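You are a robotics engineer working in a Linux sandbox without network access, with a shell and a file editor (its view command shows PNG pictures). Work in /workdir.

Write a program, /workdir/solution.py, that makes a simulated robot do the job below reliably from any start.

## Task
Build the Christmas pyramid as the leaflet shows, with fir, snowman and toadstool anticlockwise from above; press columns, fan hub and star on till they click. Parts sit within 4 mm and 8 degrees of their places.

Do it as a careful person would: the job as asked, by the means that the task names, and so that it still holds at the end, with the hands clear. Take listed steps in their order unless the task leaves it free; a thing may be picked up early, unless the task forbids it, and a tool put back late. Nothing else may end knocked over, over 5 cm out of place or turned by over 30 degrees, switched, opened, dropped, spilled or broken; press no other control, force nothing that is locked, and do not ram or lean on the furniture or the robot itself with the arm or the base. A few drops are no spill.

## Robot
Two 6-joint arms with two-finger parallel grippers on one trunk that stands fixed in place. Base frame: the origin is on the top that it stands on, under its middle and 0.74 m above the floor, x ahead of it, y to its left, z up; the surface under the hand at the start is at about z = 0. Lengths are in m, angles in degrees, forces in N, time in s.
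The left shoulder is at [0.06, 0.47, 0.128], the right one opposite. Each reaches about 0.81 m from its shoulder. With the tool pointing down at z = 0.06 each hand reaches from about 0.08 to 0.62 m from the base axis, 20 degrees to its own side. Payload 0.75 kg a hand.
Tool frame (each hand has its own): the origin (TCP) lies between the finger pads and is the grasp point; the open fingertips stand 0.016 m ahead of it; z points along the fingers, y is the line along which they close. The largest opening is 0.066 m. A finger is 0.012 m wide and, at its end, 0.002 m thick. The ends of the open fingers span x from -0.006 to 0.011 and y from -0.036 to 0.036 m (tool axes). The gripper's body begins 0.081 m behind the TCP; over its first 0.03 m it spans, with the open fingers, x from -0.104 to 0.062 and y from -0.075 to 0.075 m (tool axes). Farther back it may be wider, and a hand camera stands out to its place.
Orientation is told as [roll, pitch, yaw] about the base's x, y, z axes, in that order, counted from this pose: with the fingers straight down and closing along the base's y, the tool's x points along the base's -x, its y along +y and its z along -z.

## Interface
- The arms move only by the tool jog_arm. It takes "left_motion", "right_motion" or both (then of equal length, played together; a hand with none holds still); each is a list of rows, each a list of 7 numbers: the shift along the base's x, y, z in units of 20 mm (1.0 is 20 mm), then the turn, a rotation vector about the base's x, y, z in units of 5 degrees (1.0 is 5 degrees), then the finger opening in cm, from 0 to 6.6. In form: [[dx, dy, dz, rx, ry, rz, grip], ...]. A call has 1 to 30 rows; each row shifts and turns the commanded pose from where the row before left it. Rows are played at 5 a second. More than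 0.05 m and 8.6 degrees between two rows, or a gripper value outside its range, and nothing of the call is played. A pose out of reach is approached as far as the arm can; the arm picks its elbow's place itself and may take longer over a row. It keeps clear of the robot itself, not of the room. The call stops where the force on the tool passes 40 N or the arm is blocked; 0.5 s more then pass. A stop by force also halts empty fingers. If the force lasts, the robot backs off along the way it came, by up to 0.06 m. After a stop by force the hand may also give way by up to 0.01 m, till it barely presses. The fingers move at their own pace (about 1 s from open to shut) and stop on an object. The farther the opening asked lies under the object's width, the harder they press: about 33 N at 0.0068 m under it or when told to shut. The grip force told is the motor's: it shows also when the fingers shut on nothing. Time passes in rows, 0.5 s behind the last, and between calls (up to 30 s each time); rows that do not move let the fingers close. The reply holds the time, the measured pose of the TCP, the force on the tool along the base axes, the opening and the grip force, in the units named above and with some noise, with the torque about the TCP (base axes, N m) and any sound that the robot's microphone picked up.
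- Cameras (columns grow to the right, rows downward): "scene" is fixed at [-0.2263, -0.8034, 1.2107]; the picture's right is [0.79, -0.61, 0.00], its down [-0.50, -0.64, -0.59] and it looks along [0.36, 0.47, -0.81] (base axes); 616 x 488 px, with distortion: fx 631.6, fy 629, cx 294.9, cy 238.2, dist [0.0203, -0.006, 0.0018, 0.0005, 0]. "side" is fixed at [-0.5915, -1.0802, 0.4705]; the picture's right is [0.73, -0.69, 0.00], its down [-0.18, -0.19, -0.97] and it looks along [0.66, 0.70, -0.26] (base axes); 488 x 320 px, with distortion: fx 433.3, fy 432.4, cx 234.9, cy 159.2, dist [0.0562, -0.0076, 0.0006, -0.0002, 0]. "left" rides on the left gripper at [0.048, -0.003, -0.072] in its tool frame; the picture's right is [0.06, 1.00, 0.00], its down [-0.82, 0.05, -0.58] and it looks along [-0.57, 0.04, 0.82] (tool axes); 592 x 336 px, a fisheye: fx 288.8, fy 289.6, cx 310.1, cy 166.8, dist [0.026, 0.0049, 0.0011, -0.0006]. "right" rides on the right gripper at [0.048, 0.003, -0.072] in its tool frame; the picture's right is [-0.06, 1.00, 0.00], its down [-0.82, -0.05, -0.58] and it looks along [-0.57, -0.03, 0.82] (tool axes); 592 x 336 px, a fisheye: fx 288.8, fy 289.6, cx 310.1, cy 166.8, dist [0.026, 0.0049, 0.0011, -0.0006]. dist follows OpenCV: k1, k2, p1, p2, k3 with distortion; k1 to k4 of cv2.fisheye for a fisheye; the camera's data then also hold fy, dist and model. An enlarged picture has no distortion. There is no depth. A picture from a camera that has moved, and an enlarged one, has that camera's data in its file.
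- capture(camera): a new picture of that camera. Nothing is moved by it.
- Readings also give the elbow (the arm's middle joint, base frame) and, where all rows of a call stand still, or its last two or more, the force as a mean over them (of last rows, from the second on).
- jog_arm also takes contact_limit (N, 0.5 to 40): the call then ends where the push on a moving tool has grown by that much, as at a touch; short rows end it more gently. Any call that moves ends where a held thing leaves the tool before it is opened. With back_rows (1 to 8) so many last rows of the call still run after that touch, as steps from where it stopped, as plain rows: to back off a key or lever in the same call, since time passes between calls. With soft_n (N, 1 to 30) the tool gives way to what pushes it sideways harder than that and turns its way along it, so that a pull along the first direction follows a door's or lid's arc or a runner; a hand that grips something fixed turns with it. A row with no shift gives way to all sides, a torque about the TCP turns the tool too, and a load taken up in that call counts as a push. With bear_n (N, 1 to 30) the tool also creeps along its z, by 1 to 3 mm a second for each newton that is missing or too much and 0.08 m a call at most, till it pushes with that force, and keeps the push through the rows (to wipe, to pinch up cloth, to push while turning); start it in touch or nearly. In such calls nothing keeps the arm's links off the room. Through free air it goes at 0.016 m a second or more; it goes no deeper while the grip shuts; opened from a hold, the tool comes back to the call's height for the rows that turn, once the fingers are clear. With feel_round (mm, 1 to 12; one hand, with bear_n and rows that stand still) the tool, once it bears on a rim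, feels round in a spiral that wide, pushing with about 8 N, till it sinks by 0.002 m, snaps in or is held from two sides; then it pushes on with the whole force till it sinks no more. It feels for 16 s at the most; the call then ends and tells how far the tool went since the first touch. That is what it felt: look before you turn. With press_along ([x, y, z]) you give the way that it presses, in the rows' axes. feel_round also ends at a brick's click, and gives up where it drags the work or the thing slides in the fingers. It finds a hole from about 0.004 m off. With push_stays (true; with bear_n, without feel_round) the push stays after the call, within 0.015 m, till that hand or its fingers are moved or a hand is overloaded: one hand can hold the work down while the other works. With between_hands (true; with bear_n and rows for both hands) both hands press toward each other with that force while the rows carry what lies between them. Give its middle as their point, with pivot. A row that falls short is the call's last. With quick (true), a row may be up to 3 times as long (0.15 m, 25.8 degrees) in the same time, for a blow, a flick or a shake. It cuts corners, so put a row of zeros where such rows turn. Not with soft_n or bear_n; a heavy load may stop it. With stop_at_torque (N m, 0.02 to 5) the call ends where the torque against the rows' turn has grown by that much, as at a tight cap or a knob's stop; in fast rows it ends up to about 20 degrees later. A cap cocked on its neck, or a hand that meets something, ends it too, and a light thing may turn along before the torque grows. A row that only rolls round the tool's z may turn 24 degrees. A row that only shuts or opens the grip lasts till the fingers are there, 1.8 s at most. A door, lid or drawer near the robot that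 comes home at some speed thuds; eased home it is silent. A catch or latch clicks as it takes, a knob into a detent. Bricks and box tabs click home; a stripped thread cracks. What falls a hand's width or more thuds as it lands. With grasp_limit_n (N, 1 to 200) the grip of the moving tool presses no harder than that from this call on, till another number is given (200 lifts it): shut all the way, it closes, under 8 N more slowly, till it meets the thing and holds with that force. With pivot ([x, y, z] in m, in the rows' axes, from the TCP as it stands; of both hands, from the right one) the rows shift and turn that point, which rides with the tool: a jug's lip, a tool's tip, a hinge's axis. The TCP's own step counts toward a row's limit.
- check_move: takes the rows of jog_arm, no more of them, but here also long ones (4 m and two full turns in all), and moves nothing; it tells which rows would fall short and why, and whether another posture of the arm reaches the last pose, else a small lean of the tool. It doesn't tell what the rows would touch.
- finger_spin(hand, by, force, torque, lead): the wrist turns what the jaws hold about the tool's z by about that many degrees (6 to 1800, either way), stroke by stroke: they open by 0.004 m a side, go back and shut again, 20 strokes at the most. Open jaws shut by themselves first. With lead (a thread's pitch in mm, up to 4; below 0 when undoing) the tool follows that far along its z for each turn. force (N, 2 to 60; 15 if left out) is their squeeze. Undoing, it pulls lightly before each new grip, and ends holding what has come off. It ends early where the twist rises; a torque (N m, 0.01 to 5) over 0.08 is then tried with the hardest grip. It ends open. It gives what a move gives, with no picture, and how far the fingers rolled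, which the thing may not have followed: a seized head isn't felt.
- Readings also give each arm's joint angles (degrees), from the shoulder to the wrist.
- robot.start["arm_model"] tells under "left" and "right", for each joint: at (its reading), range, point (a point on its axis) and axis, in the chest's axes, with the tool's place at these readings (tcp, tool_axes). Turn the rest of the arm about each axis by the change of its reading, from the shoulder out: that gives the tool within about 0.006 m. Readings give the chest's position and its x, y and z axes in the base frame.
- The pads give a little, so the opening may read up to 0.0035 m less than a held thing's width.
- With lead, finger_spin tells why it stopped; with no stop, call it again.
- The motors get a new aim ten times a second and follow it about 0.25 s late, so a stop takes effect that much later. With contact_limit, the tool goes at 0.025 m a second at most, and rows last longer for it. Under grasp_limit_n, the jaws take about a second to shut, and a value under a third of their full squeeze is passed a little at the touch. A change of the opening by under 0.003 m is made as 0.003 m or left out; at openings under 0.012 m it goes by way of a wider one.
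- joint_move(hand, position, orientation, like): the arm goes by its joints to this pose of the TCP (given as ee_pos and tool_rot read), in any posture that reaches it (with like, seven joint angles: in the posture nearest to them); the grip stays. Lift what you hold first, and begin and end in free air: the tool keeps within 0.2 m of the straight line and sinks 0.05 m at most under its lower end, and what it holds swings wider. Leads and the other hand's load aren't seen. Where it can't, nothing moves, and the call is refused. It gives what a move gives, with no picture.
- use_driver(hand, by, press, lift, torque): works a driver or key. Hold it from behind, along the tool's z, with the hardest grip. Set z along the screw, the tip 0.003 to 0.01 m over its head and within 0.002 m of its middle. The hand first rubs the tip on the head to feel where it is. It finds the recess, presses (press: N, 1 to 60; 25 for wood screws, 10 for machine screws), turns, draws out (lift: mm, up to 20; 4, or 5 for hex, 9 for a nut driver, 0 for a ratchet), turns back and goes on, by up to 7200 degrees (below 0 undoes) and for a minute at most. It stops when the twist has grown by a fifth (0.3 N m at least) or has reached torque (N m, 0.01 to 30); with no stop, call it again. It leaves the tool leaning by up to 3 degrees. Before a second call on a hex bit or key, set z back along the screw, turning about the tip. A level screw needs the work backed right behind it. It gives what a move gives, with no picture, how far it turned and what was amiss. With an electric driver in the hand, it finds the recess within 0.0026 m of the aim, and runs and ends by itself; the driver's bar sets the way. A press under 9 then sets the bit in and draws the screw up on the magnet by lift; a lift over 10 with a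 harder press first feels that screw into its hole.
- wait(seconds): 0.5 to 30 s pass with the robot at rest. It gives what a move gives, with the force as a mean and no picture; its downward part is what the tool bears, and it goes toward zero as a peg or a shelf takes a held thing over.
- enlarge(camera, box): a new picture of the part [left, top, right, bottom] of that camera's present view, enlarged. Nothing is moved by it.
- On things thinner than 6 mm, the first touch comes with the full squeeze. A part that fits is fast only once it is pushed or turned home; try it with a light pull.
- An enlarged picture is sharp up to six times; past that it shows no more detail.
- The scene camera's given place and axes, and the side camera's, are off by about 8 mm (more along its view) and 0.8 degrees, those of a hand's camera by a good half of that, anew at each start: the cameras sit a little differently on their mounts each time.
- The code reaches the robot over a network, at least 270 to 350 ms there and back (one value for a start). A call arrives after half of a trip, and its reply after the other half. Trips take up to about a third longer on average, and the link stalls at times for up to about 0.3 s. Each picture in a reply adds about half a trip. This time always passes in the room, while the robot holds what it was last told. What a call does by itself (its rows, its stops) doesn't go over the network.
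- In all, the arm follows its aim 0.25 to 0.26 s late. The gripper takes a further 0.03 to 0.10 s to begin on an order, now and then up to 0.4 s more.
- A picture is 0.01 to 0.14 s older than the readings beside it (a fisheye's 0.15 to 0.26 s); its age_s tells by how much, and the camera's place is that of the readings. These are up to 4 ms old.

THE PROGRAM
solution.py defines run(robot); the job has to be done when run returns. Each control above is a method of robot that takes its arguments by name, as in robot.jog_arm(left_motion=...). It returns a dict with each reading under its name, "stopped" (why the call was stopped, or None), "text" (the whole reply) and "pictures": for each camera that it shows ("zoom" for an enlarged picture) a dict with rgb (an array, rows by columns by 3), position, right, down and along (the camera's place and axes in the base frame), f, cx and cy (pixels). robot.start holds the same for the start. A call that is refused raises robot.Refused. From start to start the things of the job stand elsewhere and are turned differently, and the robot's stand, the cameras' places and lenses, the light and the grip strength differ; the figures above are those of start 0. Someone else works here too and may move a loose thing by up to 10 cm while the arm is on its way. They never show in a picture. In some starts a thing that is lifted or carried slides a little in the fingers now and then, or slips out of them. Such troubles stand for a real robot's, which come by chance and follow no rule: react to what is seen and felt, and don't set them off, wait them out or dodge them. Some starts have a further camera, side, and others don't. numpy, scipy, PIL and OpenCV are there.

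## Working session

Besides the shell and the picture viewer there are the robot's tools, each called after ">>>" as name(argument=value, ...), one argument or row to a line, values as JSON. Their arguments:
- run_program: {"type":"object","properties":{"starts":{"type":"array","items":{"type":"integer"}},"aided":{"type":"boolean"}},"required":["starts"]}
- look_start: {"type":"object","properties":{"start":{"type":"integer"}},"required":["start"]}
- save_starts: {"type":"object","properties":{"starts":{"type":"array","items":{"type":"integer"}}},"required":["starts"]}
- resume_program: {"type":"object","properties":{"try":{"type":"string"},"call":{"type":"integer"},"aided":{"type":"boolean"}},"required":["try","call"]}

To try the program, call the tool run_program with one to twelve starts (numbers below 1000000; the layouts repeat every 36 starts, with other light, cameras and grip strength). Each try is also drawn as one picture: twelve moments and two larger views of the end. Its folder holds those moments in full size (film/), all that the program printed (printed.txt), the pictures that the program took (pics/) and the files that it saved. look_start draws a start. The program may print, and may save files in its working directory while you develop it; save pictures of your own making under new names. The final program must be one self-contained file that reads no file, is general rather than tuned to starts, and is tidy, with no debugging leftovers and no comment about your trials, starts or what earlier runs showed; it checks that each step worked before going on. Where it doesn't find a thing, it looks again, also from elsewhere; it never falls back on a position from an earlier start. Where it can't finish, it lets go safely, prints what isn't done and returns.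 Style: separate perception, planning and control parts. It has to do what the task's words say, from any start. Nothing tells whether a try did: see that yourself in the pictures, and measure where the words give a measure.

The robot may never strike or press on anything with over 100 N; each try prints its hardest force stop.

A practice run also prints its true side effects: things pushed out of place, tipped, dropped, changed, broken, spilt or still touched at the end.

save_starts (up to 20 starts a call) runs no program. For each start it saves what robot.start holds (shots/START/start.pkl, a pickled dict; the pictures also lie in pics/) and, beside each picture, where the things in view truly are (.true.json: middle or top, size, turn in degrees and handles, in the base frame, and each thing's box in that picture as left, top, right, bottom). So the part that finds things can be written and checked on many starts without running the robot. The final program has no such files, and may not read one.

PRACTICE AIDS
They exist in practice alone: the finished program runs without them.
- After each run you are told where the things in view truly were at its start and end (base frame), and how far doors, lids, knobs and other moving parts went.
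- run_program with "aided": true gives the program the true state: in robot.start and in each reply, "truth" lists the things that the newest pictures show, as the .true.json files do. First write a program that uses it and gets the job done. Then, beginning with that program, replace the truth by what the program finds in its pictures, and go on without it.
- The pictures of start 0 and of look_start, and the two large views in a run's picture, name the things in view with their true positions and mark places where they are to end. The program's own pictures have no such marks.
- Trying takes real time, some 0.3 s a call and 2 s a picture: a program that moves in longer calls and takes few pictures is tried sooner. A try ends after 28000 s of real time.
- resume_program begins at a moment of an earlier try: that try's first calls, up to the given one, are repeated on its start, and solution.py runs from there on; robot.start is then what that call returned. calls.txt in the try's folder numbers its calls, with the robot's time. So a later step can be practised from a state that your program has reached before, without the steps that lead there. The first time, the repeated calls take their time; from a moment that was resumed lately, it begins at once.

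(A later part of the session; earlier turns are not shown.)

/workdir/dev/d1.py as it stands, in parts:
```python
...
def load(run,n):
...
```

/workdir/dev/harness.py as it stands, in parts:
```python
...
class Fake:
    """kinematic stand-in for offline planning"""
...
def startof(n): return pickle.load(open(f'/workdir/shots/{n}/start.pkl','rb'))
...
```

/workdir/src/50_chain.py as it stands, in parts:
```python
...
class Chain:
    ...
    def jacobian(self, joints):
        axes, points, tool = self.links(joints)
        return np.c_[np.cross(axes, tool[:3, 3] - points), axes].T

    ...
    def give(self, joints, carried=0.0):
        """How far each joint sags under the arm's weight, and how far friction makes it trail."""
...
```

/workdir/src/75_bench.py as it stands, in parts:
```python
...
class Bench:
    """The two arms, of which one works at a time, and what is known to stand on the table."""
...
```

```bash
cd /workdir; cat src/50_chain.py src/55_space.py src/58_calibration.py
```

```text
# ----------------------------------------------------------------------------
# Planning: the arm's joints
# ----------------------------------------------------------------------------

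def about(axis, angles):
    """Rotation matrices about the y (1) or z (2) axis."""
    angles = np.asarray(angles, float)
    i, j = ((2, 0), (0, 1))[axis - 1]
    turn = np.zeros(angles.shape + (3, 3))
    turn[..., axis, axis] = 1
    turn[..., i, i] = turn[..., j, j] = np.cos(angles)
    turn[..., j, i] = np.sin(angles)
    turn[..., i, j] = -np.sin(angles)
    return turn


class Chain:
    """Waist, shoulder, elbow and a spherical wrist, measured from the robot's arm model."""

    AXES = (2, 1, 1, 2, 1, 2)
    SOFTNESS = np.array([3.0, 1.72, 1.58, 5.6, 5.6, 5.6]) * DEG
    PLAY = np.array([0.27, 0.09, 0.13, 0.18, 0.18, 0.18]) * DEG

    def __init__(self, model, chest):
        used = [i for i, axis in enumerate(model["axis"]) if norm(axis) > 0.5]
        points = np.array(model["point"])[used] + chest
        sense = np.array([1.0 if axis == 1 else np.sign(model["axis"][0][2]) for axis in self.AXES])
        self.limits = np.sort(np.array(model["range"])[used] * DEG * sense[:, None], 1)
        self.shoulder = points[1]
        waist, lift = np.array(model["at"])[used][:2] * DEG * sense[:2]
        self.upper = (points[2] - points[1]) @ about(2, waist) @ about(1, lift) * [1, 0, 1]
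        self.fore = norm(points[4] - points[2])
        self.hand = norm(np.array(model["tcp"]) + chest - points[4])

    def links(self, joints):
        """Axes of the joints, the points that they pass through, and the pose of the tool."""
        turn, turns = np.eye(3), []
        for axis, angle in zip(self.AXES, joints):
            turn = turn @ about(axis, angle)
            turns.append(turn)
        elbow = self.shoulder + turns[1] @ self.upper
        wrist = elbow + turns[2][:, 2] * self.fore
        axes = np.array([each[:, axis] for each, axis in zip(turns, self.AXES)])
        points = np.array([self.shoulder, self.shoulder, elbow, wrist, wrist, wrist])
        return axes, points, frame(turn, wrist + turn[:, 2] * self.hand)

    def forward(self, joints):
        return self.links(joints)[2]

    def jacobian(self, joints):
        axes, points, tool = self.links(joints)
        return np.c_[np.cross(axes, tool[:3, 3] - points), axes].T

    def solve(self, pose):
        """Joint angles for tool poses, elbow up; NaN where the arm is too short."""
        reach = pose[..., :3, 3] - self.hand * pose[..., :3, 2] - self.shoulder
        waist = np.arctan2(reach[..., 1], reach[..., 0])
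        length, upper = np.linalg.norm(reach, axis=-1), norm(self.upper)
        slant = np.arctan2(np.hypot(reach[..., 0], reach[..., 1]), reach[..., 2])
        crook = np.arctan2(self.upper[0], self.upper[2])
        with np.errstate(invalid="ignore"):
            lift = slant - crook - np.arccos((upper ** 2 + length ** 2 - self.fore ** 2) / (2 * upper * length))
            bend = crook + np.arccos((length ** 2 - upper ** 2 - self.fore ** 2) / (2 * upper * self.fore))
        rest = np.swapaxes(about(2, waist) @ about(1, lift + bend), -1, -2) @ pose[..., :3, :3]
        return np.stack([waist, lift, bend, np.arctan2(rest[..., 1, 2], rest[..., 0, 2]),
                         np.arccos(np.clip(rest[..., 2, 2], -1, 1)),
                         np.arctan2(rest[..., 2, 1], -rest[..., 2, 0])], -1)

    def leeway(self, joints):
        """Least distance of any joint from its stop or from a singular posture (radians)."""
        low, high = self.limits.T.copy()
        low[2], low[4] = 16 * DEG, 10 * DEG
        low[3], high[3] = -130 * DEG, 130 * DEG
        return np.nan_to_num(np.minimum(joints - low, high - joints).min(-1), nan=-1.0)

    def give(self, joints, carried=0.0):
        """How far each joint sags under the arm's weight, and how far friction makes it trail."""
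        axes, points, tool = self.links(joints)

        def moment(weight_at):
            arm = weight_at - points
            return axes[:, 1] * arm[:, 0] - axes[:, 0] * arm[:, 1]

        load = moment(apply(tool, EZ * -0.138)) + carried * moment(tool[:3, 3])
        load[1:2] += 0.56 * moment(points[2])[1:2]
        load[1:3] += 0.23 * moment(points[3])[1:3]
        sag = load * self.SOFTNESS
        return sag, self.PLAY + 0.49 * np.abs(sag)

# ----------------------------------------------------------------------------
# Planning: keeping clear
# ----------------------------------------------------------------------------

def balls(points, radius):
    points = np.reshape(points, (-1, 3))
    return np.c_[points, np.broadcast_to(radius, len(points))]


def beads(start, end, radius):
    """A rod as a string of balls."""
    return balls(np.linspace(start, end, 2 + int(norm(np.subtract(end, start)) / radius * 1.5)), radius)


def stand_balls(chains):
    """The robot's mast and the feet of its arms."""
    parts = [beads((0, 0, 0), (0, 0, 0.1), 0.035), beads((0, 0, 0.1), (-0.2, 0, 0.53), 0.03),
             balls([polar(0.035, k * 45 * DEG, 0.02) for k in range(8)], 0.022)]
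    for chain in chains:
        foot = chain.shoulder * [1, 1, 0]
        parts += [balls([foot + polar(0.1, k * 7.5 * DEG) for k in range(48)], 0.012),
                  balls([foot + polar(0.05, k * 20 * DEG, z) for k in range(18) for z in (0.03, 0.058)], 0.022),
                  balls(chain.shoulder - EZ * 0.025, 0.078)]
    return np.vstack(parts)


def arm_balls(chain, joints):
    """A whole arm as an obstacle for the other."""
    _, points, tool = chain.links(joints)
    return np.vstack([beads(points[1], points[2], 0.045), beads(points[2], points[3], 0.04),
                      beads(points[3], tool[:3, 3], 0.045),
                      beads(*apply(tool, [(0, -0.06, -0.08), (0, 0.06, -0.08)]), 0.03),
                      beads(*apply(tool, [(-0.085, 0, -0.115), (0.045, 0, -0.09)]), 0.04)])


def planes_of(corners):
    """Outward planes of a six-sided piece given by two rings of four corners."""
    a, b, c = corners[[[0, 4, 0, 1, 2, 3], [1, 5, 1, 2, 3, 0], [2, 6, 5, 6, 7, 4]],]
    normals = unit(np.cross(b - a, c - a))
    normals *= np.sign(np.sum(normals * (a - corners.mean(0)), 1))[:, None]
    return np.c_[normals, -np.sum(normals * a, 1)]


class Hand:
    """The gripper at one opening, and the box round what it holds, in the tool's frame."""

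    def __init__(self, gap, load=None):
        pieces = [(piece + EY * gap / 2) * [1, side, 1] for piece in FINGER for side in (1, -1)] + PALM
        slack = [0, 0, 2, 2, 3, 3] + [4] * len(PALM)
        if load is not None:
            pieces, slack = pieces + [apply(load.pose, load.kind.box)], slack + [0]
        self.corners = np.vstack(pieces)
        self.slack = np.array(slack, np.float32) * MM
        self.planes = np.stack([planes_of(piece) for piece in pieces], 1).reshape(-1, 4).astype(np.float32)

    def distances(self, points):
        heights = self.planes[:, :3] @ points.T.astype(np.float32) + self.planes[:, 3:]
        return (heights.reshape(6, len(self.slack), -1).max(0) - self.slack[:, None]).min(0)


class Space:
    """What one arm has to keep clear of: balls on the skin of things, and a floor."""

    HORIZON = 0.05

    def __init__(self, chain, things, fixed, floor=0.0, focus=()):
        self.chain, self.floor, self.things = chain, floor, list(things)
        parts = [fixed]
        for thing in things:
            coarse = apply(thing.pose, thing.kind.coarse)
            if any(norm(point - thing.middle) < thing.kind.radius + 0.06 for point in focus):
                fine = apply(thing.pose, thing.kind.fine)
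                parts.append(balls(fine[cdist(fine, focus).min(1) < 0.06], 0.0))
                coarse = coarse[cdist(coarse, focus).min(1) > 0.055]
            parts.append(balls(coarse, 2 * MM))
        self.balls = np.vstack(parts).astype(np.float32)
        self.low, self.high = self.balls[:, :3] - self.balls[:, 3:], self.balls[:, :3] + self.balls[:, 3:]
        self.tall = self.balls[self.high[:, 2] > 0.13]

    def clearance(self, hand, joints):
        """Least distance of hand and forearm from anything, the room kept for the trunk included."""
        _, points, tool = self.chain.links(joints)
        corners = apply(tool, hand.corners)
        low, high = corners.min(0), corners.max(0)
        near = np.all((self.high > low - self.HORIZON) & (self.low < high + self.HORIZON), 1)
        near = np.vstack([self.balls[near], beads(points[1], points[2], 0.052)])
        to_hand = hand.distances((near[:, :3] - tool[:3, 3]) @ tool[:3, :3]) - near[:, 3]
        forearm = beads(points[2], points[3], 0.04)
        to_arm = cdist(forearm[:, :3], self.tall[:, :3]).min(0) - self.tall[:, 3] - 0.04
        to_floor = (corners[:, 2].reshape(-1, 8).min(1) - hand.slack).min() - self.floor
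        limb = np.vstack([forearm[:-1, :3], apply(tool, EZ * -0.12)])
        to_trunk = np.hypot(limb[:, 0] + 0.055, np.maximum(np.abs(limb[:, 1]) - 0.2, 0)).min() - 0.155
        return float(min(self.HORIZON, to_floor, to_hand.min(), to_arm.min(), to_trunk))

    def sweep(self, hand, start, end):
        """How far the fastest corner of the hand travels."""
        track = [apply(self.chain.forward(joints), hand.corners) for joints in np.linspace(start, end, 5)]
        return np.linalg.norm(np.diff(track, axis=0), axis=2).max(1).sum()

    def passable(self, hand, start, end, margin):
        """Whether a straight way keeps the margin, which may shrink toward an end that is tighter."""
        length = self.sweep(hand, start, end) + 1e-6
        first, last = (self.clearance(hand, joints) - 1.5 * MM for joints in (start, end))
        gone = 0.0
        while gone < length:
            need = min(margin, min(first, 0.7 * first) + 0.12 * gone, min(last, 0.7 * last) + 0.12 * (length - gone))
            spare = self.clearance(hand, start + (end - start) * gone / length) - need
            if spare < 0:
                return False
            gone += spare + max(0.5 * need, 3 * MM)
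        return True

    def exits(self, hand, joints, margin):
        """Postures in the open that can be reached straight from this one."""
        tool = self.chain.forward(joints)
        shifts = [up * EZ - back * tool[:3, 2] for up, back in ((0.05, 0), (0.03, 0.05), (0.11, 0), (0.08, 0.1))]
        others = [self.chain.solve(shifted(tool, shift)) for shift in shifts]
        others += [joints - np.eye(6)[1] * lift * DEG for lift in (12, 26)]
        return [joints] + [other for other in others if self.chain.leeway(other) > 0
                           and self.clearance(hand, other) > margin and self.passable(hand, joints, other, margin)]

    def route(self, hand, start, goal, margin=0.02):
        """Waypoints from start to goal in the joints, or None."""
        if self.passable(hand, start, goal, margin):
            return [start, goal]
        ways = []
        for out in self.exits(hand, start, margin):
            for back in self.exits(hand, goal, margin):
                ways.append([start, out, back, goal])
                for share in (0.15, 0.5, 0.85):
                    for lift in (-12, -30):
                        over = out + (back - out) * share
                        over[1:3] = np.array([lift, 70 - lift]) * DEG
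                        ways.append([start, out, over, back, goal])
        ways.sort(key=lambda way: sum(travel(a, b) for a, b in zip(way, way[1:])))
        for way in ways[1:120]:
            if (all(self.clearance(hand, over) > margin for over in way[2:-2])
                    and all(self.passable(hand, a, b, margin) for a, b in zip(way[1:-2], way[2:-1]))):
                return way
        return None


def travel(start, end):
    """A measure of how long a move between postures takes, in rows."""
    return np.linalg.norm((end - start) / (np.array([4.5, 4.5, 6, 8, 8, 8]) * DEG), axis=-1)


# ----------------------------------------------------------------------------
# Planning: where to look from
# ----------------------------------------------------------------------------

LOOK_TURNS = np.array([rot(polar(lean * DEG, bearing * DEG)) @ rot(EZ * roll * DEG) @ TOOL_DOWN
                       for lean in (0, 14, 28, 42, 56) for bearing in range(0, 360, 30 if lean else 360)
                       for roll in range(0, 360, 30)])


def viewpoints(chain, mount, target, distances, raised):
    """Postures that put the target that far above the middle of the picture, with their lines of sight."""
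    sights = LOOK_TURNS @ mount[:3, :3] @ [0, -np.sin(raised), np.cos(raised)]
    poses = np.tile(np.eye(4), (len(distances), len(sights), 1, 1))
    poses[..., :3, :3] = LOOK_TURNS
    poses[..., :3, 3] = target - np.multiply.outer(distances, sights) - LOOK_TURNS @ mount[:3, 3]
    joints = chain.solve(poses)
    good = (chain.leeway(joints) > 8 * DEG) & (joints[..., 2] > 35 * DEG)
    return joints[good], np.multiply.outer(distances, sights)[good]


def share_in_sight(space, eye, points, ignore=()):
    """The share of these points that no other thing hides from the eye."""
    rays, ranges = unit(points - eye), np.linalg.norm(points - eye, axis=1)
    clear = np.ones(len(points), bool)
    for thing in space.things:
        towards = thing.middle - eye
        if thing not in ignore and np.any(towards @ towards - (rays @ towards) ** 2 < thing.kind.radius ** 2):
            for mesh in thing.kind.meshes:
                hit, distance, _ = mesh.cast(apply(inverse(thing.pose), eye), rays @ thing.pose[:3, :3])
                clear[hit[distance < ranges[hit] - 2 * MM]] = False
    return clear.mean()


# ----------------------------------------------------------------------------
# Perception: what an arm's readings and its camera's told place are off by
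# ----------------------------------------------------------------------------

class Calibration:
    """Joint offsets and camera mount, found from sightings of one thing that stands on the table."""

    DOUBT = np.r_[np.array([1.5, 1.5, 1.5, 3, 3, 3]) * DEG, np.full(3, 4.5 * MM), np.full(3, 0.5 * DEG),
                  0.03, 0.03, 0.3 * MM, 0.05 * DEG, 0.05 * DEG, 0.2]
    NOISE = np.diag(np.r_[np.full(3, 0.15 * MM), np.full(3, 0.08 * DEG)] ** 2)

    def __init__(self, chain, told_mount):
        self.chain, self.told_mount = chain, told_mount
        self.errors = np.zeros(18)
        self.information = np.diag(self.DOUBT ** -2.0)
        self.sightings, self.anchor, self.waist = [], np.eye(4), 0.0

    @property
    def offsets(self):
        return self.errors[:6] + np.eye(6)[0] * self.waist

    @property
    def mount(self):
        return nudged(self.told_mount, self.errors[6:12])

    @property
    def target(self):
        return nudged(self.anchor, self.errors[12:])

    def camera(self, read_joints):
        return self.chain.forward(read_joints + self.offsets) @ self.mount

    def rates(self, read_joints):
        """How the target's pose, as the camera has it, changes with each error (base axes)."""
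        axes, points, tool = self.chain.links(read_joints + self.offsets)
        origin, turn = self.target[:3, 3], tool[:3, :3]
        eye = apply(tool, self.mount[:3, 3])
        return np.vstack([-np.c_[np.cross(axes, origin - points), axes], -np.c_[turn.T, np.zeros((3, 3))],
                          -np.c_[np.cross(turn.T, origin - eye), turn.T], np.eye(6)]).T

    def doubt(self, read_joints):
        """Covariance of where the target will be seen from this posture."""
        rates = self.rates(read_joints)
        return rates @ np.linalg.solve(self.information, rates.T)

    def gain(self, read_joints):
        """How much a sighting from this posture would tell."""
        return np.linalg.slogdet(4 * self.NOISE + self.doubt(read_joints))[1]

    def restart(self, pose):
        """Take a target that stands near this pose, and forget the sightings so far."""
        self.sightings, self.anchor = [], upright(pose[:3, 3] * [1, 1, 0], heading(pose))
        self.errors[12:] = 0

    def add(self, read_joints, camera, fit):
        """Take in one more sighting; returns how far each is off, in its own standard deviations."""
        weight = np.linalg.inv(np.linalg.inv(fit.information + spread(0.1, 30)) + self.NOISE)
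        self.sightings.append((read_joints, inverse(camera) @ fit.pose, weight))
        for _ in range(6):
            self.information, pull, misses = np.diag(self.DOUBT ** -2.0), -self.errors / self.DOUBT ** 2, []
            for joints, seen, weight in self.sightings:
                miss = twist_between(self.target, self.camera(joints) @ seen)
                misses.append(np.sqrt(miss @ weight @ miss / 6))
                rates = self.rates(joints)
                trusted = rates.T @ weight / max(1.0, misses[-1] / 2)
                self.information += trusted @ rates
                pull += trusted @ miss
            self.errors += np.linalg.solve(self.information, pull)
        return np.array(misses)

    def swing(self, angle):
        """Turn the arm's waist offset and its target alike, which no sighting of its own can tell."""
        turn = upright(self.chain.shoulder, angle) @ frame(None, -self.chain.shoulder)
        self.anchor = turn @ self.anchor
        self.errors[12:15], self.errors[15:] = turn[:3, :3] @ self.errors[12:15], turn[:3, :3] @ self.errors[15:]
        self.waist += angle


def reconcile(first, second):
    """Swing both arms till they agree on where the base stands; returns what is left over."""
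    rates = np.array([np.r_[np.cross(EZ, each.target[:3, 3] - each.chain.shoulder)[:2], 0.1] for each in (first, second)])
    apart = np.r_[(second.target - first.target)[:2, 3], 0.1 * wrap(heading(second.target) - heading(first.target), 120 * DEG)]
    system = np.vstack([rates.T * [1, -1], 0.02 * np.eye(2)])
    angles = np.linalg.lstsq(system, np.r_[apart, -0.02 * first.waist, -0.02 * second.waist], rcond=None)[0]
    first.swing(angles[0])
    second.swing(angles[1])
    return norm((second.target - first.target)[:2, 3])
```

```bash
cd /workdir; cat src/70_arm.py src/75_bench.py; cat dev/harness.py dev/eng.py dev/d1.py dev/d2.py dev/p1.py; cat solution.py
```

```text
# ----------------------------------------------------------------------------
# Control: one arm
# ----------------------------------------------------------------------------

class Setback(Exception):
    """A step did not go as planned; the job takes stock and tries again."""


def tool_pose(position, angles):
    return frame(Rotation.from_euler("xyz", angles, degrees=True).as_matrix() @ TOOL_DOWN, position)


def tool_values(pose):
    """Position and angles of a pose, as finely as the robot keeps them."""
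    angles = Rotation.from_matrix(pose[:3, :3] @ TOOL_DOWN).as_euler("xyz", degrees=True)
    return np.round(pose[:3, 3], 4).tolist(), np.round(angles, 1).tolist()


class Arm:
    """An arm with its camera, moved with allowance for its sag, its friction and its calibration."""

    def __init__(self, robot, side):
        self.robot, self.side, self.reply = robot, side, robot.start
        self.chain = Chain(robot.start["arm_model"][side], np.array(robot.start["chest position"]))
        self.lens = Lens(robot.start["pictures"][side])
        self.calibration = Calibration(self.chain, inverse(self.read_pose) @ told_pose(robot.start["pictures"][side]))
        self.opening, self.load = WIDEST, None
        self.command = self.read_pose
        self.tint = np.zeros(3)

    def reading(self, name):
        return self.reply[f"{self.side}_{name}"]

    @property
    def read_pose(self):
        return tool_pose(self.reading("ee_pos"), self.reading("tool_rot"))

    @property
    def joints(self):
        return self.chain.solve(self.read_pose) + self.calibration.offsets

    @property
    def tool(self):
        return self.chain.forward(self.joints)

    @property
    def gap(self):
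        return self.reading("finger_gap")

    @property
    def hand(self):
        return Hand(max(self.gap, self.opening), self.load)

    def aim(self, joints, sense=0.0):
        """The pose to ask for so that the joints slide to these angles in this sense, or stay there."""
        sag, play = self.chain.give(joints, self.load.kind.weight if self.load else 0.0)
        return self.chain.forward(joints - self.calibration.offsets - sag + sense * play)

    def take_over(self):
        """Give the robot a command that is known exactly, where the arm stands."""
        position, angles = tool_values(self.aim(self.joints))
        self.reply = self.robot.joint_move(hand=self.side, position=position, orientation=angles,
                                           like=self.reading("joint angles"))
        self.command = tool_pose(position, angles)

    def play(self, aims, **options):
        """Send these poses as rows; a call that is cut short is a setback."""
        rows, ends, last = [], [], self.command
        for aim in aims:
            start, twist = last, twist_between(last, aim)
            parts = 1 + int(max(norm(twist[:3]) / 0.049, norm(twist[3:]) / DEG / 8.3))
            for part in range(1, parts + 1):
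                ends.append(tool_pose(*tool_values(nudged(start, twist * part / parts))))
                step, last = twist_between(last, ends[-1]), ends[-1]
                rows.append(np.r_[step[:3] / 0.02, step[3:] / DEG / 5, self.opening * 100].tolist())
        for first in range(0, len(rows), 30):
            self.reply = self.robot.jog_arm(**{self.side + "_motion": rows[first:first + 30]}, **options)
            self.command = ends[first:first + 30][-1]
            if self.reply["stopped"] or "out of reach" in self.reply["text"]:
                self.command = self.read_pose
                raise Setback(f"the {self.side} arm was stopped: {self.reply['stopped'] or 'out of reach'}")

    def aims_along(self, waypoints, pace):
        """Aims that lead the joints through the waypoints, gently at both ends; pace is metres a row."""
        path = [waypoints[0]]
        for start, end in zip(waypoints, waypoints[1:]):
            path += list(np.linspace(start, end, 2 + int(2 * travel(start, end)))[1:])
        tools = [self.chain.forward(joints) for joints in path]
        twists = np.array([twist_between(a, b) for a, b in zip(tools, tools[1:])])
        marks = np.r_[0, np.cumsum(np.maximum(np.linalg.norm(twists[:, :3], axis=1) / pace,
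                                              np.linalg.norm(twists[:, 3:], axis=1) * 0.3 / pace) + 1e-9)]
        speeds = np.ones(int(marks[-1]) + 3)
        speeds[[0, 1, -2, -1]] = 0.35, 0.75, 0.6, 0.2
        times = np.r_[0, np.cumsum(speeds)] / speeds.sum() * marks[-1]
        path = np.stack([np.interp(times, marks, column) for column in np.transpose(path)], 1)
        senses = np.clip(np.diff(path, axis=0) / np.diff(times)[:, None] / (3 * pace * DEG), -1, 1)
        return [self.aim(joints, sense) for joints, sense in zip(path, np.vstack([senses[:1], senses]))], path[-1]

    def follow(self, waypoints, pace):
        """Go through the waypoints and come to rest with the joints unstrained."""
        aims, end = self.aims_along(waypoints, pace)
        self.play(aims + [aims[-1], self.aim(end)])

    def move(self, space, goal):
        """Go to a posture by a way that keeps clear; False if there is none."""
        way = space.route(self.hand, self.joints, goal)
        if way is not None:
            self.follow(way, 0.028 if self.load else 0.04)
        return way is not None

    def shoot(self, point, size):
        """An enlarged picture of what lies within this size round a point."""
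        local = apply(inverse(self.tool @ self.calibration.mount), point)
        half = np.clip(size / 2 / norm(local) * self.lens.focal[0], 40, self.lens.size[1] / 2 - 1)
        middle = np.clip(self.lens.project(local)[0], half, self.lens.size - half)
        picture = self.robot.enlarge(camera=self.side, box=[int(v) for v in (*(middle - half), *(middle + half))])
        picture = picture["pictures"]["zoom"]
        view = View(picture, np.eye(4), self.tint)
        view.side, view.gap = self.side, self.gap
        view.read_joints = self.chain.solve(told_pose(picture) @ inverse(self.calibration.told_mount))
        return self.locate(view)

    def locate(self, view):
        """Give one of this arm's views the pose that the present calibration implies."""
        view.pose = self.calibration.camera(view.read_joints)
        view.tool = view.pose @ inverse(self.calibration.mount)
        view.riders = finger_bodies(view.tool, view.gap)
        return view


# ----------------------------------------------------------------------------
# Control: both arms at the table, and looking with them
# ----------------------------------------------------------------------------

UNSURVEYED_FLOOR = 0.28


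def on_bench(point):
    return 0.02 < point[0] < 0.7 and abs(point[1]) < 0.6


class Bench:
    """The two arms, of which one works at a time, and what is known to stand on the table."""

    def __init__(self, robot):
        self.arms = [Arm(robot, side) for side in ("left", "right")]
        self.stand = stand_balls([arm.chain for arm in self.arms])
        self.things, self.floor, self.working = [], UNSURVEYED_FLOOR, None

    def other(self, arm):
        return self.arms[arm is self.arms[0]]

    def parked(self, arm):
        return arm.chain.solve(frame(rot(EY * -10 * DEG) @ TOOL_DOWN, arm.chain.shoulder + [0.25, 0, 0.18]))

    def space(self, arm, without=(), focus=()):
        other = self.other(arm)
        fixed = np.vstack([self.stand, arm_balls(other.chain, other.joints if arm is self.working or not self.working
                                                 else self.parked(other))])
        return Space(arm.chain, [thing for thing in self.things if thing not in without], fixed, self.floor, focus)

    def park(self, arm):
        if not arm.move(self.space(arm), self.parked(arm)):
            raise Setback(f"the {arm.side} arm finds no way back")

    def take_turn(self, arm):
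        """Get the other arm out of this one's way."""
        if self.working not in (arm, None):
            self.park(self.working)
        self.working = arm

    def view(self, arm, target, size, distances, dislike, raised=12 * DEG, subject=None):
        """Take a picture of the target from the least disliked place that is free and shows it."""
        self.take_turn(arm)
        space, hand, mount = self.space(arm), arm.hand, arm.calibration.mount
        postures, sights = viewpoints(arm.chain, mount, target, distances, raised)
        points = apply(subject.pose, subject.kind.coarse[::5]) if subject else target[None]
        costs = travel(arm.joints, postures) + dislike(postures, sights)
        choices = []
        for index in np.argsort(costs):
            if len(choices) >= 12 and costs[index] > min(choices)[0] or len(choices) >= 60:
                break
            if space.clearance(hand, postures[index]) > 0.022:
                eye = (arm.chain.forward(postures[index]) @ mount)[:3, 3]
                choices.append((costs[index] + 60 * (1 - share_in_sight(space, eye, points, [subject])), index))
        for _, index in sorted(choices)[:6]:
            if arm.move(space, postures[index]):
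                return arm.shoot(target, size)
        return None

    def survey(self, arm):
        """Wide pictures from above of this arm's half of the table."""
        def slant(_, sights):
            return 60 * np.abs(np.arccos(-unit(sights)[:, 2]) - 27 * DEG) + 80 * np.linalg.norm(sights, axis=1)

        side = np.sign(arm.chain.shoulder[1])
        spots = [(0.2, 0.5), (0.5, 0.48), (0.5, 0.26), (0.42, 0.05), (0.14, 0.08), (0.14, 0.3), (0.32, 0.3)]
        views = [self.view(arm, np.array([x, side * y, 0]), 1.0, (0.39, 0.43, 0.48), slant, 10 * DEG) for x, y in spots]
        return [view for view in views if view]


    def calibrate(self, arm, count, distances):
        """Look at the base from telling postures, and correct the arm by what they show."""
        calibration = arm.calibration

        def dullness(postures, sights):
            gains = np.array([calibration.gain(joints - calibration.offsets) for joints in postures])
            return 14 * (gains.max() - gains) + 200 * np.maximum(0.62 + unit(sights)[:, 2], 0)

        misses = np.full(1, np.inf)
        for _ in range(count + 4):
            if len(calibration.sightings) >= count and misses.max() < 4:
                return
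            guess = calibration.target
            view = self.view(arm, guess[:3, 3] + EZ * 0.02, 0.25 + 0.1 / (1 + len(calibration.sightings)), distances,
                             dullness, 10 * DEG)
            if view is None:
                break
            doubt = np.sqrt(np.trace(calibration.doubt(view.read_joints)[:3, :3]))
            start, _ = slide_to_match(view, BASE.meshes, guess, min(0.06, 4 * MM + 3 * doubt))
            fit = fit_body([view], BASE.meshes, start, spread(0.03, 8), reach=min(12 * MM, 3 * MM + doubt))
            fit = fit_body([view], BASE.meshes, fit.pose, spread(0.03, 8)) if fit.count else fit
            if fit.quality > 0.5:
                misses = calibration.add(view.read_joints, view.pose, fit)
        if len(calibration.sightings) < count or misses.max() > 8:
            raise Setback(f"the {arm.side} arm could not be calibrated")

    def get_ready(self):
        """Survey the table, calibrate both arms on the base, and return the survey's views."""
        for arm in self.arms:
            arm.take_over()
            self.park(arm)
        views = []
        for arm in self.arms:
            own = self.survey(arm)
            arm.tint = table_tint([view.rgb for view in own])
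            for view in own:
                view.set_tint(arm.tint)
            views += own
        bases = [base for view in views for base in find([view], BASE, [], within=on_bench, prior=spread(0.03, 5, 20))]
        if not bases:
            raise Setback("the base was not found")
        base = max(bases, key=lambda base: base.quality + sum(
            other.quality for other in bases if abs(wrap(heading(other.pose) - heading(base.pose), 120 * DEG)) < 12 * DEG))
        for arm in self.arms[::-1]:
            arm.calibration.restart(base.pose)
            self.calibrate(arm, 3, (0.36, 0.42))
        self.align(views)
        self.things, self.floor = [find_leaflet(views)], 0.15
        for arm in self.arms:
            self.calibrate(arm, 8, (0.24, 0.28, 0.32))
        self.align(views)
        self.things = [Thing(BASE, self.arms[1].calibration.target), find_leaflet(views)]
        return views

    def align(self, views):
        reconcile(*(arm.calibration for arm in self.arms))
        for view in views:
            self.arms[view.side == "right"].locate(view)


"""dev harness: records calls, guards wall clock"""
from eng import *
import eng
T0=time.time()
import signal,threading
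def guard(limit):
    def boom(*a): raise KeyboardInterrupt('wall clock')
    signal.signal(signal.SIGALRM,boom); signal.alarm(int(limit))
    t=threading.Timer(limit+45,lambda: os._exit(3)); t.daemon=True; t.start()
class Rec:
    def __init__(s,robot,limit=3000):
        s.rb=robot; s.start=robot.start; s.Refused=robot.Refused; s.log=[]; s.limit=limit; s.n=0; guard(limit)
    def __getattr__(s,name):
        f=getattr(s.rb,name)
        def call(**k):
            if time.time()-T0>s.limit: raise KeyboardInterrupt('wall clock')
            r=f(**k); s.n+=1
            s.log.append((name,k,{a:b for a,b in r.items() if a not in('pictures','truth')})); s.last=r
            return r
        return call
def packview(v,**k):
    return dict(png=cv2.imencode('.png',v.rgb)[1],f=float(v.lens.focal[0]),fy=float(v.lens.focal[1]),cx=float(v.lens.centre[0]),cy=float(v.lens.centre[1]),pose=v.pose,side=v.side,gap=v.gap,read_joints=v.read_joints,tool=v.tool,**k)
def unpackview(d,tint=(0,0,0)):
    v=View(dict(d,rgb=cv2.imdecode(d['png'],1)),d['pose'],tint); v.side=d['side']; v.gap=d['gap']; v.read_joints=d['read_joints']; v.tool=d['tool']; v.riders=finger_bodies(v.tool,v.gap); v.name=d.get('name'); return v
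class Fake:
    """kinematic stand-in for offline planning"""
    class Refused(Exception): pass
    def __init__(s,start):
        s.start=start; s.r={k:v for k,v in start.items() if k!='pictures'}; s.rows=0; s.calls=0
    def put(s,h,G):
        s.r=dict(s.r); s.r[h+'_ee_pos'],s.r[h+'_tool_rot']=tool_values(G)
    def joint_move(s,hand,position,orientation,like=None): s.put(hand,tool_pose(position,orientation)); return s.r
    def jog_arm(s,**k):
        s.calls+=1
        for h in('left','right'):
            if h+'_motion' in k:
                G=tool_pose(s.r[h+'_ee_pos'],s.r[h+'_tool_rot'])
                for r in k[h+'_motion']: G=tool_pose(*tool_values(nudged(G,np.r_[np.array(r[:3])*.02,np.array(r[3:6])*5*DEG]))); s.rows+=1
                s.put(h,G); s.r[h+'_finger_gap']=r[6]/100
        return s.r
def startof(n): return pickle.load(open(f'/workdir/shots/{n}/start.pkl','rb'))
def truthof(n):
    t={}
    for f in glob.glob(f'/workdir/shots/{n}/pics/*.true.json'):
        for x in json.load(open(f))['things']: t[(x['name'],tuple(x['centre']))]=x
    return list(t.values())
import glob,os,pickle,time,sys,json
for _f in sorted(glob.glob('/workdir/src/*.py')):
    exec(compile(open(_f).read(),_f,'exec'),globals())
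np.set_printoptions(precision=3,suppress=True,linewidth=170)
def overlay(view,bodies,scenery=(),up=1,crop=False):
    im=np.ascontiguousarray(view.rgb[...,::-1]); im=cv2.resize(im,None,fx=up,fy=up,interpolation=cv2.INTER_CUBIC)
    allp=[]
    for i,(m,p) in enumerate(bodies):
        if p is None: continue
        o=Outline(view,m,p,list(scenery)+[b for j,b in enumerate(bodies) if j!=i and b[1] is not None],most=700)
        for u,pl in zip(o.pixels,o.plain):
            cv2.circle(im,tuple(np.rint(((u+.5)*up-.5)*8).astype(int)),6,(0,255,0) if pl else (255,0,255),-1,cv2.LINE_AA,3)
        allp.append(o.pixels)
    if crop and allp and len(np.vstack(allp)):
        a=np.vstack(allp)*up; c=(a.min(0)+a.max(0))/2; w=max(np.ptp(a,axis=0).max()*0.62,40)
        M=np.array([[crop/2/w,0,-(c[0]-w)*crop/2/w],[0,crop/2/w,-(c[1]-w)*crop/2/w]]); im=cv2.warpAffine(im,M,(crop,crop),flags=cv2.INTER_LINEAR)
    return im
def sheet(ims,out='/tmp/a.png',cols=3,size=None,labels=None):
    if size: ims=[cv2.resize(m,None,fx=size/max(m.shape[:2]),fy=size/max(m.shape[:2]),interpolation=cv2.INTER_AREA) for m in ims]
    h=max(m.shape[0] for m in ims); w=max(m.shape[1] for m in ims)
    W=np.zeros((h*((len(ims)+cols-1)//cols),w*cols,3),np.uint8)
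    for i,m in enumerate(ims):
        y,x=i//cols*h,i%cols*w; W[y:y+m.shape[0],x:x+m.shape[1]]=m
        cv2.putText(W,str(labels[i] if labels else i),(x+3,y+13),0,0.45,(0,255,255),1,cv2.LINE_AA)
    cv2.imwrite(out,W)
def loadpic(path):
    p=json.load(open(path[:-4]+'.json')); p['rgb']=cv2.imread(path)[...,::-1].copy(); return p
from harness import *
def load(run,n):
    D=pickle.load(open(f'/workdir/runs/{run}_start{n}/log.pkl','rb')); B=Bench(Fake(startof(n%36))); V=[]; C=[]
    for a in B.arms:
        c=a.calibration; c.errors,c.told_mount,c.anchor=D[a.side]; c.waist=D.get(a.side+"waist",0)
    left=reconcile(*[a.calibration for a in B.arms])
    for a in B.arms:
        vs=[unpackview(d) for d in D['survey'] if d['side']==a.side]; a.tint=table_tint([v.rgb for v in vs])
        for v in vs: v.set_tint(a.tint); V.append(a.locate(v))
        C+=[a.locate(unpackview(d,a.tint)) for d in D['cal'] if d['side']==a.side]
    return B,V,C,left
def onbench(p): return p[0]>0.02 and p[0]<0.7 and abs(p[1])<0.6
def detect(B,V,verbose=True):
    things=[Thing(BASE,B.arms[0].calibration.target),find_leaflet(V)]; out=[]
    for k,n in [(RACK,1),(TRAY,1),(TURNTABLE,1),(YOKE,1),(HUB,1),(COLUMN,3),(TAPER,3),(VANE,6),(STAR,1),(TOADSTOOL,1),(FIR,1),(SNOWMAN,1)]:
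        t=time.time(); f=[]
        h=[x for x in things if x.kind is (TRAY if k is VANE else RACK)]
        if k in SLOTS and h: f=find_in_holder(V,k,h[0],things)[:n]
        if len(f)<n: f+=find(V,k,things+f,n-len(f),within=onbench)
        things+=f; out.append(f"{k.name} {[round(x.quality,2) for x in f]} {time.time()-t:.1f}s")
    if verbose: print('leaflet',things[1].pose[:2,3],round(things[1].quality,2),'; '.join(out))
    return things
from p1 import *
def check(th,n):
    out=[]
    for t in truthof(n):
        k=[x for x in th if x.kind.name in t['name'].split()[-1]]; c=np.array(t['centre'])
        d=min([norm(x.middle-c) for x in k],default=9)
        if d>.012: out.append((t['name'].split()[-1],t['centre'],t['tilt'],round(d*1e3)))
    return out
from d1 import *
K={k.name:k for k in [BASE,LEAFLET,RACK,TRAY,TURNTABLE,YOKE,HUB,COLUMN,TAPER,VANE,STAR,TOADSTOOL,FIR,SNOWMAN]}
def plane(v,pose,xr,yr,ppm):
    a,b=np.meshgrid(np.arange(*xr,1/ppm),np.arange(yr[1],yr[0],-1/ppm)); X=apply(pose,np.c_[a.ravel(),b.ravel(),0*a.ravel()]*MM)
    im=sample(np.ascontiguousarray(v.rgb[...,::-1]),v.project(X).reshape(a.shape+(2,)))
    for k in range(-400,400,10):
        p=int((k-xr[0])*ppm); q=int((yr[1]-k)*ppm); cv2.line(im,(p,0),(p,8),(0,255,255)); cv2.line(im,(0,q),(8,q),(0,255,255))
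        if k%20==0: cv2.putText(im,str(k),(p-8,22),0,0.35,(0,255,255)); cv2.putText(im,str(k),(10,q+4),0,0.35,(0,255,255))
    return im
import sys; sys.path.insert(0,'/workdir/dev')
from harness import *
from d1 import detect
def run(robot):
    rb=Rec(robot,640); D=dict(survey=[],cal=[],close=[],moves=[])
    try: main(rb,D)
    finally: D['log']=rb.log; pickle.dump(D,open('log.pkl','wb'))
def main(rb,D):
    B=Bench(rb); f=Arm.follow; sh=Arm.shoot; key=['cal']
    def follow(s,w,pace): f(s,w,pace); D['moves'].append((s.side,s.joints-w[-1],s.tool[:3,3]-s.chain.forward(w[-1])[:3,3],s.chain.solve(s.command),s.chain.solve(s.read_pose),s.reading('ft_force'),s.reading('moment')))
    def shoot(s,p,size): v=sh(s,p,size); D['survey' if size==1 else key[0]].append(packview(v,name=key[-1])); return v
    Arm.follow=follow; Arm.shoot=shoot
    V=B.get_ready()
    for a in B.arms: c=a.calibration; D[a.side]=(c.errors.copy(),c.told_mount,c.anchor); D[a.side+'waist']=c.waist
    B.things=detect(B,V,False); D['things']=[(t.kind.name,t.pose,t.quality) for t in B.things]; print(len(B.things),rb.last['time_s']); del V
    B.floor=0.05; key[0]='close'; rng=np.random.default_rng(int(time.time()*1e3)%1000); seen=set()
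    for t in sorted(B.things[2:],key=lambda t:t.pose[1,3]):
        if t.kind in seen and t.kind is not VANE: continue
        seen.add(t.kind); a=B.arms[int(t.pose[1,3]<0)]; key[1:]=[t.kind.name]; want=rng.uniform(15,60)*DEG
        B.view(a,t.middle,max(.09,2.4*t.kind.radius),(.15,.19) if t.kind.radius<.07 else (.24,.3),lambda q,s:60*np.abs(np.arccos(-unit(s)[:,2])-want),subject=t)
```

View /workdir/start0/pics/000_scene.png

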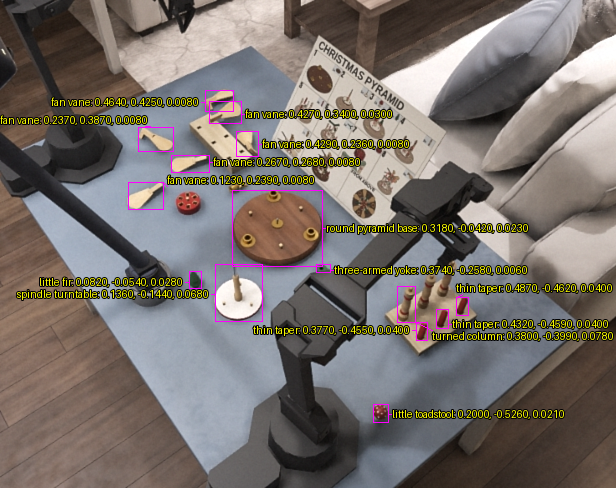

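```bash
cd /workdir; ls runs | tr '\n' ' '; ls pics | head -30; python3 - <<'E'
import json,glob
f=sorted(glob.glob('/workdir/shots/0/pics/*.true.json'))[0]
d=json.load(open(f)); print(d.keys())
for t in d['things']: print(t)
E
```

```text
002_start0 003_start0 004_start0 005_start0 006_start8 007_start2 008_start0 009_start0 010_start0 010_start3 011_start0 011_start3 011_start5 012_start0 012_start3 013_start0 014_start0 014_start3 015_start0 015_start1 015_start3 017_start0 018_start0 018_start1 018_start2 018_start3 018_start4 018_start5 019_start0 019_start1 019_start10 019_start3 019_start5 019_start7 dict_keys(['time_s', 'things'])
{'name': 'round pyramid base', 'centre': [0.318, -0.042, 0.023], 'size': [0.21, 0.21, 0.045], 'yaw': -90.0, 'tilt': 0, 'foot_top_z': [0.0, 0.045], 'box': [-27, -69, 75, 101]}
{'name': 'spindle turntable', 'centre': [0.136, -0.144, 0.068], 'size': [0.103, 0.103, 0.135], 'yaw': -100.0, 'tilt': 0, 'foot_top_z': [0.0, 0.135]}
{'name': 'little fir', 'centre': [0.082, -0.054, 0.028], 'size': [0.028, 0.028, 0.055], 'yaw': 179.0, 'tilt': 0, 'foot_top_z': [0.0, 0.055]}
{'name': 'little snowman', 'centre': [0.164, -0.294, 0.026], 'size': [0.027, 0.027, 0.052], 'yaw': -10.0, 'tilt': 0, 'foot_top_z': [0.0, 0.052]}
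{'name': 'little toadstool', 'centre': [0.2, -0.526, 0.021], 'size': [0.028, 0.028, 0.041], 'yaw': 90.0, 'tilt': 0, 'foot_top_z': [0.0, 0.041]}
{'name': 'thin taper', 'centre': [0.377, -0.455, 0.04], 'size': [0.014, 0.014, 0.068], 'yaw': -94.0, 'tilt': 0, 'foot_top_z': [0.006, 0.074]}
{'name': 'thin taper', 'centre': [0.432, -0.459, 0.04], 'size': [0.014, 0.014, 0.068], 'yaw': -94.0, 'tilt': 0, 'foot_top_z': [0.006, 0.074]}
{'name': 'thin taper', 'centre': [0.487, -0.462, 0.04], 'size': [0.014, 0.014, 0.068], 'yaw': -94.0, 'tilt': 0, 'foot_top_z': [0.006, 0.074]}
{'name': 'three-armed yoke', 'centre': [0.374, -0.258, 0.006], 'size': [0.143, 0.127, 0.011], 'yaw': -94.0, 'tilt': 0, 'foot_top_z': [0.0, 0.011]}
{'name': 'fan vane', 'centre': [0.237, 0.387, 0.008], 'size': [0.095, 0.04, 0.036], 'yaw': -71.0, 'tilt': 40, 'foot_top_z': [-0.028, 0.043], 'box': [190, -126, 280, -63]}
{'name': 'fan vane', 'centre': [0.427, 0.34, 0.03], 'size': [0.095, 0.04, 0.036], 'yaw': 0.0, 'tilt': 2, 'foot_top_z': [0.011, 0.049], 'box': [179, 26, 220, 111]}
{'name': 'fan vane', 'centre': [0.123, 0.239, 0.008], 'size': [0.095, 0.04, 0.036], 'yaw': 178.0, 'tilt': 40, 'foot_top_z': [-0.028, 0.043], 'box': [88, -148, 139, -109]}
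{'name': 'fan vane', 'centre': [0.429, 0.236, 0.008], 'size': [0.095, 0.04, 0.036], 'yaw': 69.0, 'tilt': 40, 'foot_top_z': [-0.028, 0.043], 'box': [97, 49, 171, 99]}
{'name': 'fan vane', 'centre': [0.267, 0.268, 0.008], 'size': [0.095, 0.04, 0.036], 'yaw': 153.0, 'tilt': 40, 'foot_top_z': [-0.028, 0.043], 'box': [109, -100, 170, -8]}
{'name': 'fan vane', 'centre': [0.464, 0.425, 0.008], 'size': [0.095, 0.04, 0.036], 'yaw': 10.0, 'tilt': 40, 'foot_top_z': [-0.028, 0.043], 'box': [253, 51, 300, 125]}
{'name': 'turned column', 'centre': [0.38, -0.399, 0.078], 'size': [0.022, 0.022, 0.118], 'yaw': -94.0, 'tilt': 0, 'foot_top_z': [0.019, 0.137]}
```

```bash
cd /workdir/dev; cat > k2.py <<'E'
from p1 import *
rows=[]
for f in glob.glob('/workdir/runs/01[89]_start*/log.pkl'):
    n=int(f.split('start')[1].split('/')[0]); D=pickle.load(open(f,'rb')); B=Bench(Fake(startof(n)))
    for side,je,pe,qc,qr,F,M in D.get('moves',[]):
        c=B.arms[side=='right'].chain
        if np.isnan(qc).any(): continue
        rows.append((n,c.jacobian(qr).T@np.r_[F,M],qc-qr,c.give(qr)[0]/c.SOFTNESS,pe,je))
print(len(rows))
N=np.array([r[0] for r in rows]);T=np.array([r[1] for r in rows]);E_=np.array([r[2] for r in rows]);L=np.array([r[3] for r in rows])
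for j in range(6):
    A=np.c_[E_[:,j],L[:,j]]; x=np.linalg.lstsq(A,T[:,j],rcond=None)[0]; print(j,x,'res',np.std(T[:,j]-A@x),np.std(T[:,j]), [np.linalg.lstsq(A[N==n],T[N==n,j],rcond=None)[0][0].round() for n in set(N)])
print(np.std([r[4] for r in rows],0)*1e3,np.std([r[5] for r in rows],0)/DEG,np.mean([r[5] for r in rows],0)/DEG)
r=D['log'][20][2]; print(r['text']); print(r.keys())
c=B.arms[0].chain; print(c.hand,c.fore,c.upper,c.limits/DEG)
E
timeout 100 python3 k2.py
```

```text
443
0 [-15.782   0.   ] res 0.39810028051357416 0.4006453293441682 [np.float64(-9.0), np.float64(-9.0), np.float64(-26.0), np.float64(-13.0), np.float64(-50.0), np.float64(-20.0), np.float64(-33.0), np.float64(6.0)]
1 [43.112  1.664] res 0.46216667832802294 0.48404028238890634 [np.float64(63.0), np.float64(59.0), np.float64(77.0), np.float64(60.0), np.float64(33.0), np.float64(15.0), np.float64(21.0), np.float64(12.0)]
2 [-82.463  -2.153] res 1.0649259396330844 1.142888363291427 [np.float64(-110.0), np.float64(-71.0), np.float64(-35.0), np.float64(-140.0), np.float64(-183.0), np.float64(-109.0), np.float64(-18.0), np.float64(-3.0)]
3 [-7.871 -0.235] res 0.1540214760453371 0.15604436116736037 [np.float64(-5.0), np.float64(-14.0), np.float64(-5.0), np.float64(-5.0), np.float64(-17.0), np.float64(-5.0), np.float64(-13.0), np.float64(3.0)]
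4 [-59.044  -6.247] res 0.7794294193293279 0.8098337067264978 [np.float64(-58.0), np.float64(-21.0), np.float64(-115.0), np.float64(-66.0), np.float64(-90.0), np.float64(-3.0), np.float64(-61.0), np.float64(-138.0)]
5 [-6.168 -0.   ] res 0.054495800412146495 0.05946315529666596 [np.float64(-6.0), np.float64(-6.0), np.float64(-7.0), np.float64(-8.0), np.float64(-10.0), np.float64(-3.0), np.float64(-10.0), np.float64(-3.0)]
[0.94  0.885 0.988] [0.16  0.187 0.287 0.147 0.212 0.207] [ 0.001 -0.02  -0.024 -0.004 -0.002 -0.022]
1.40 times; it has an f, cx and cy of its own
dict_keys(['stopped', 'text', '1.40 times; it has an f, cx and cy of its own'])
0.1997617080423573 0.30005814436538797 [ 0.059 -0.     0.3  ] [[-175.  175.]
 [-104.   70.]
 [   2.  178.]
 [-175.  175.]
 [-105.  126.]
 [-175.  175.]]
```

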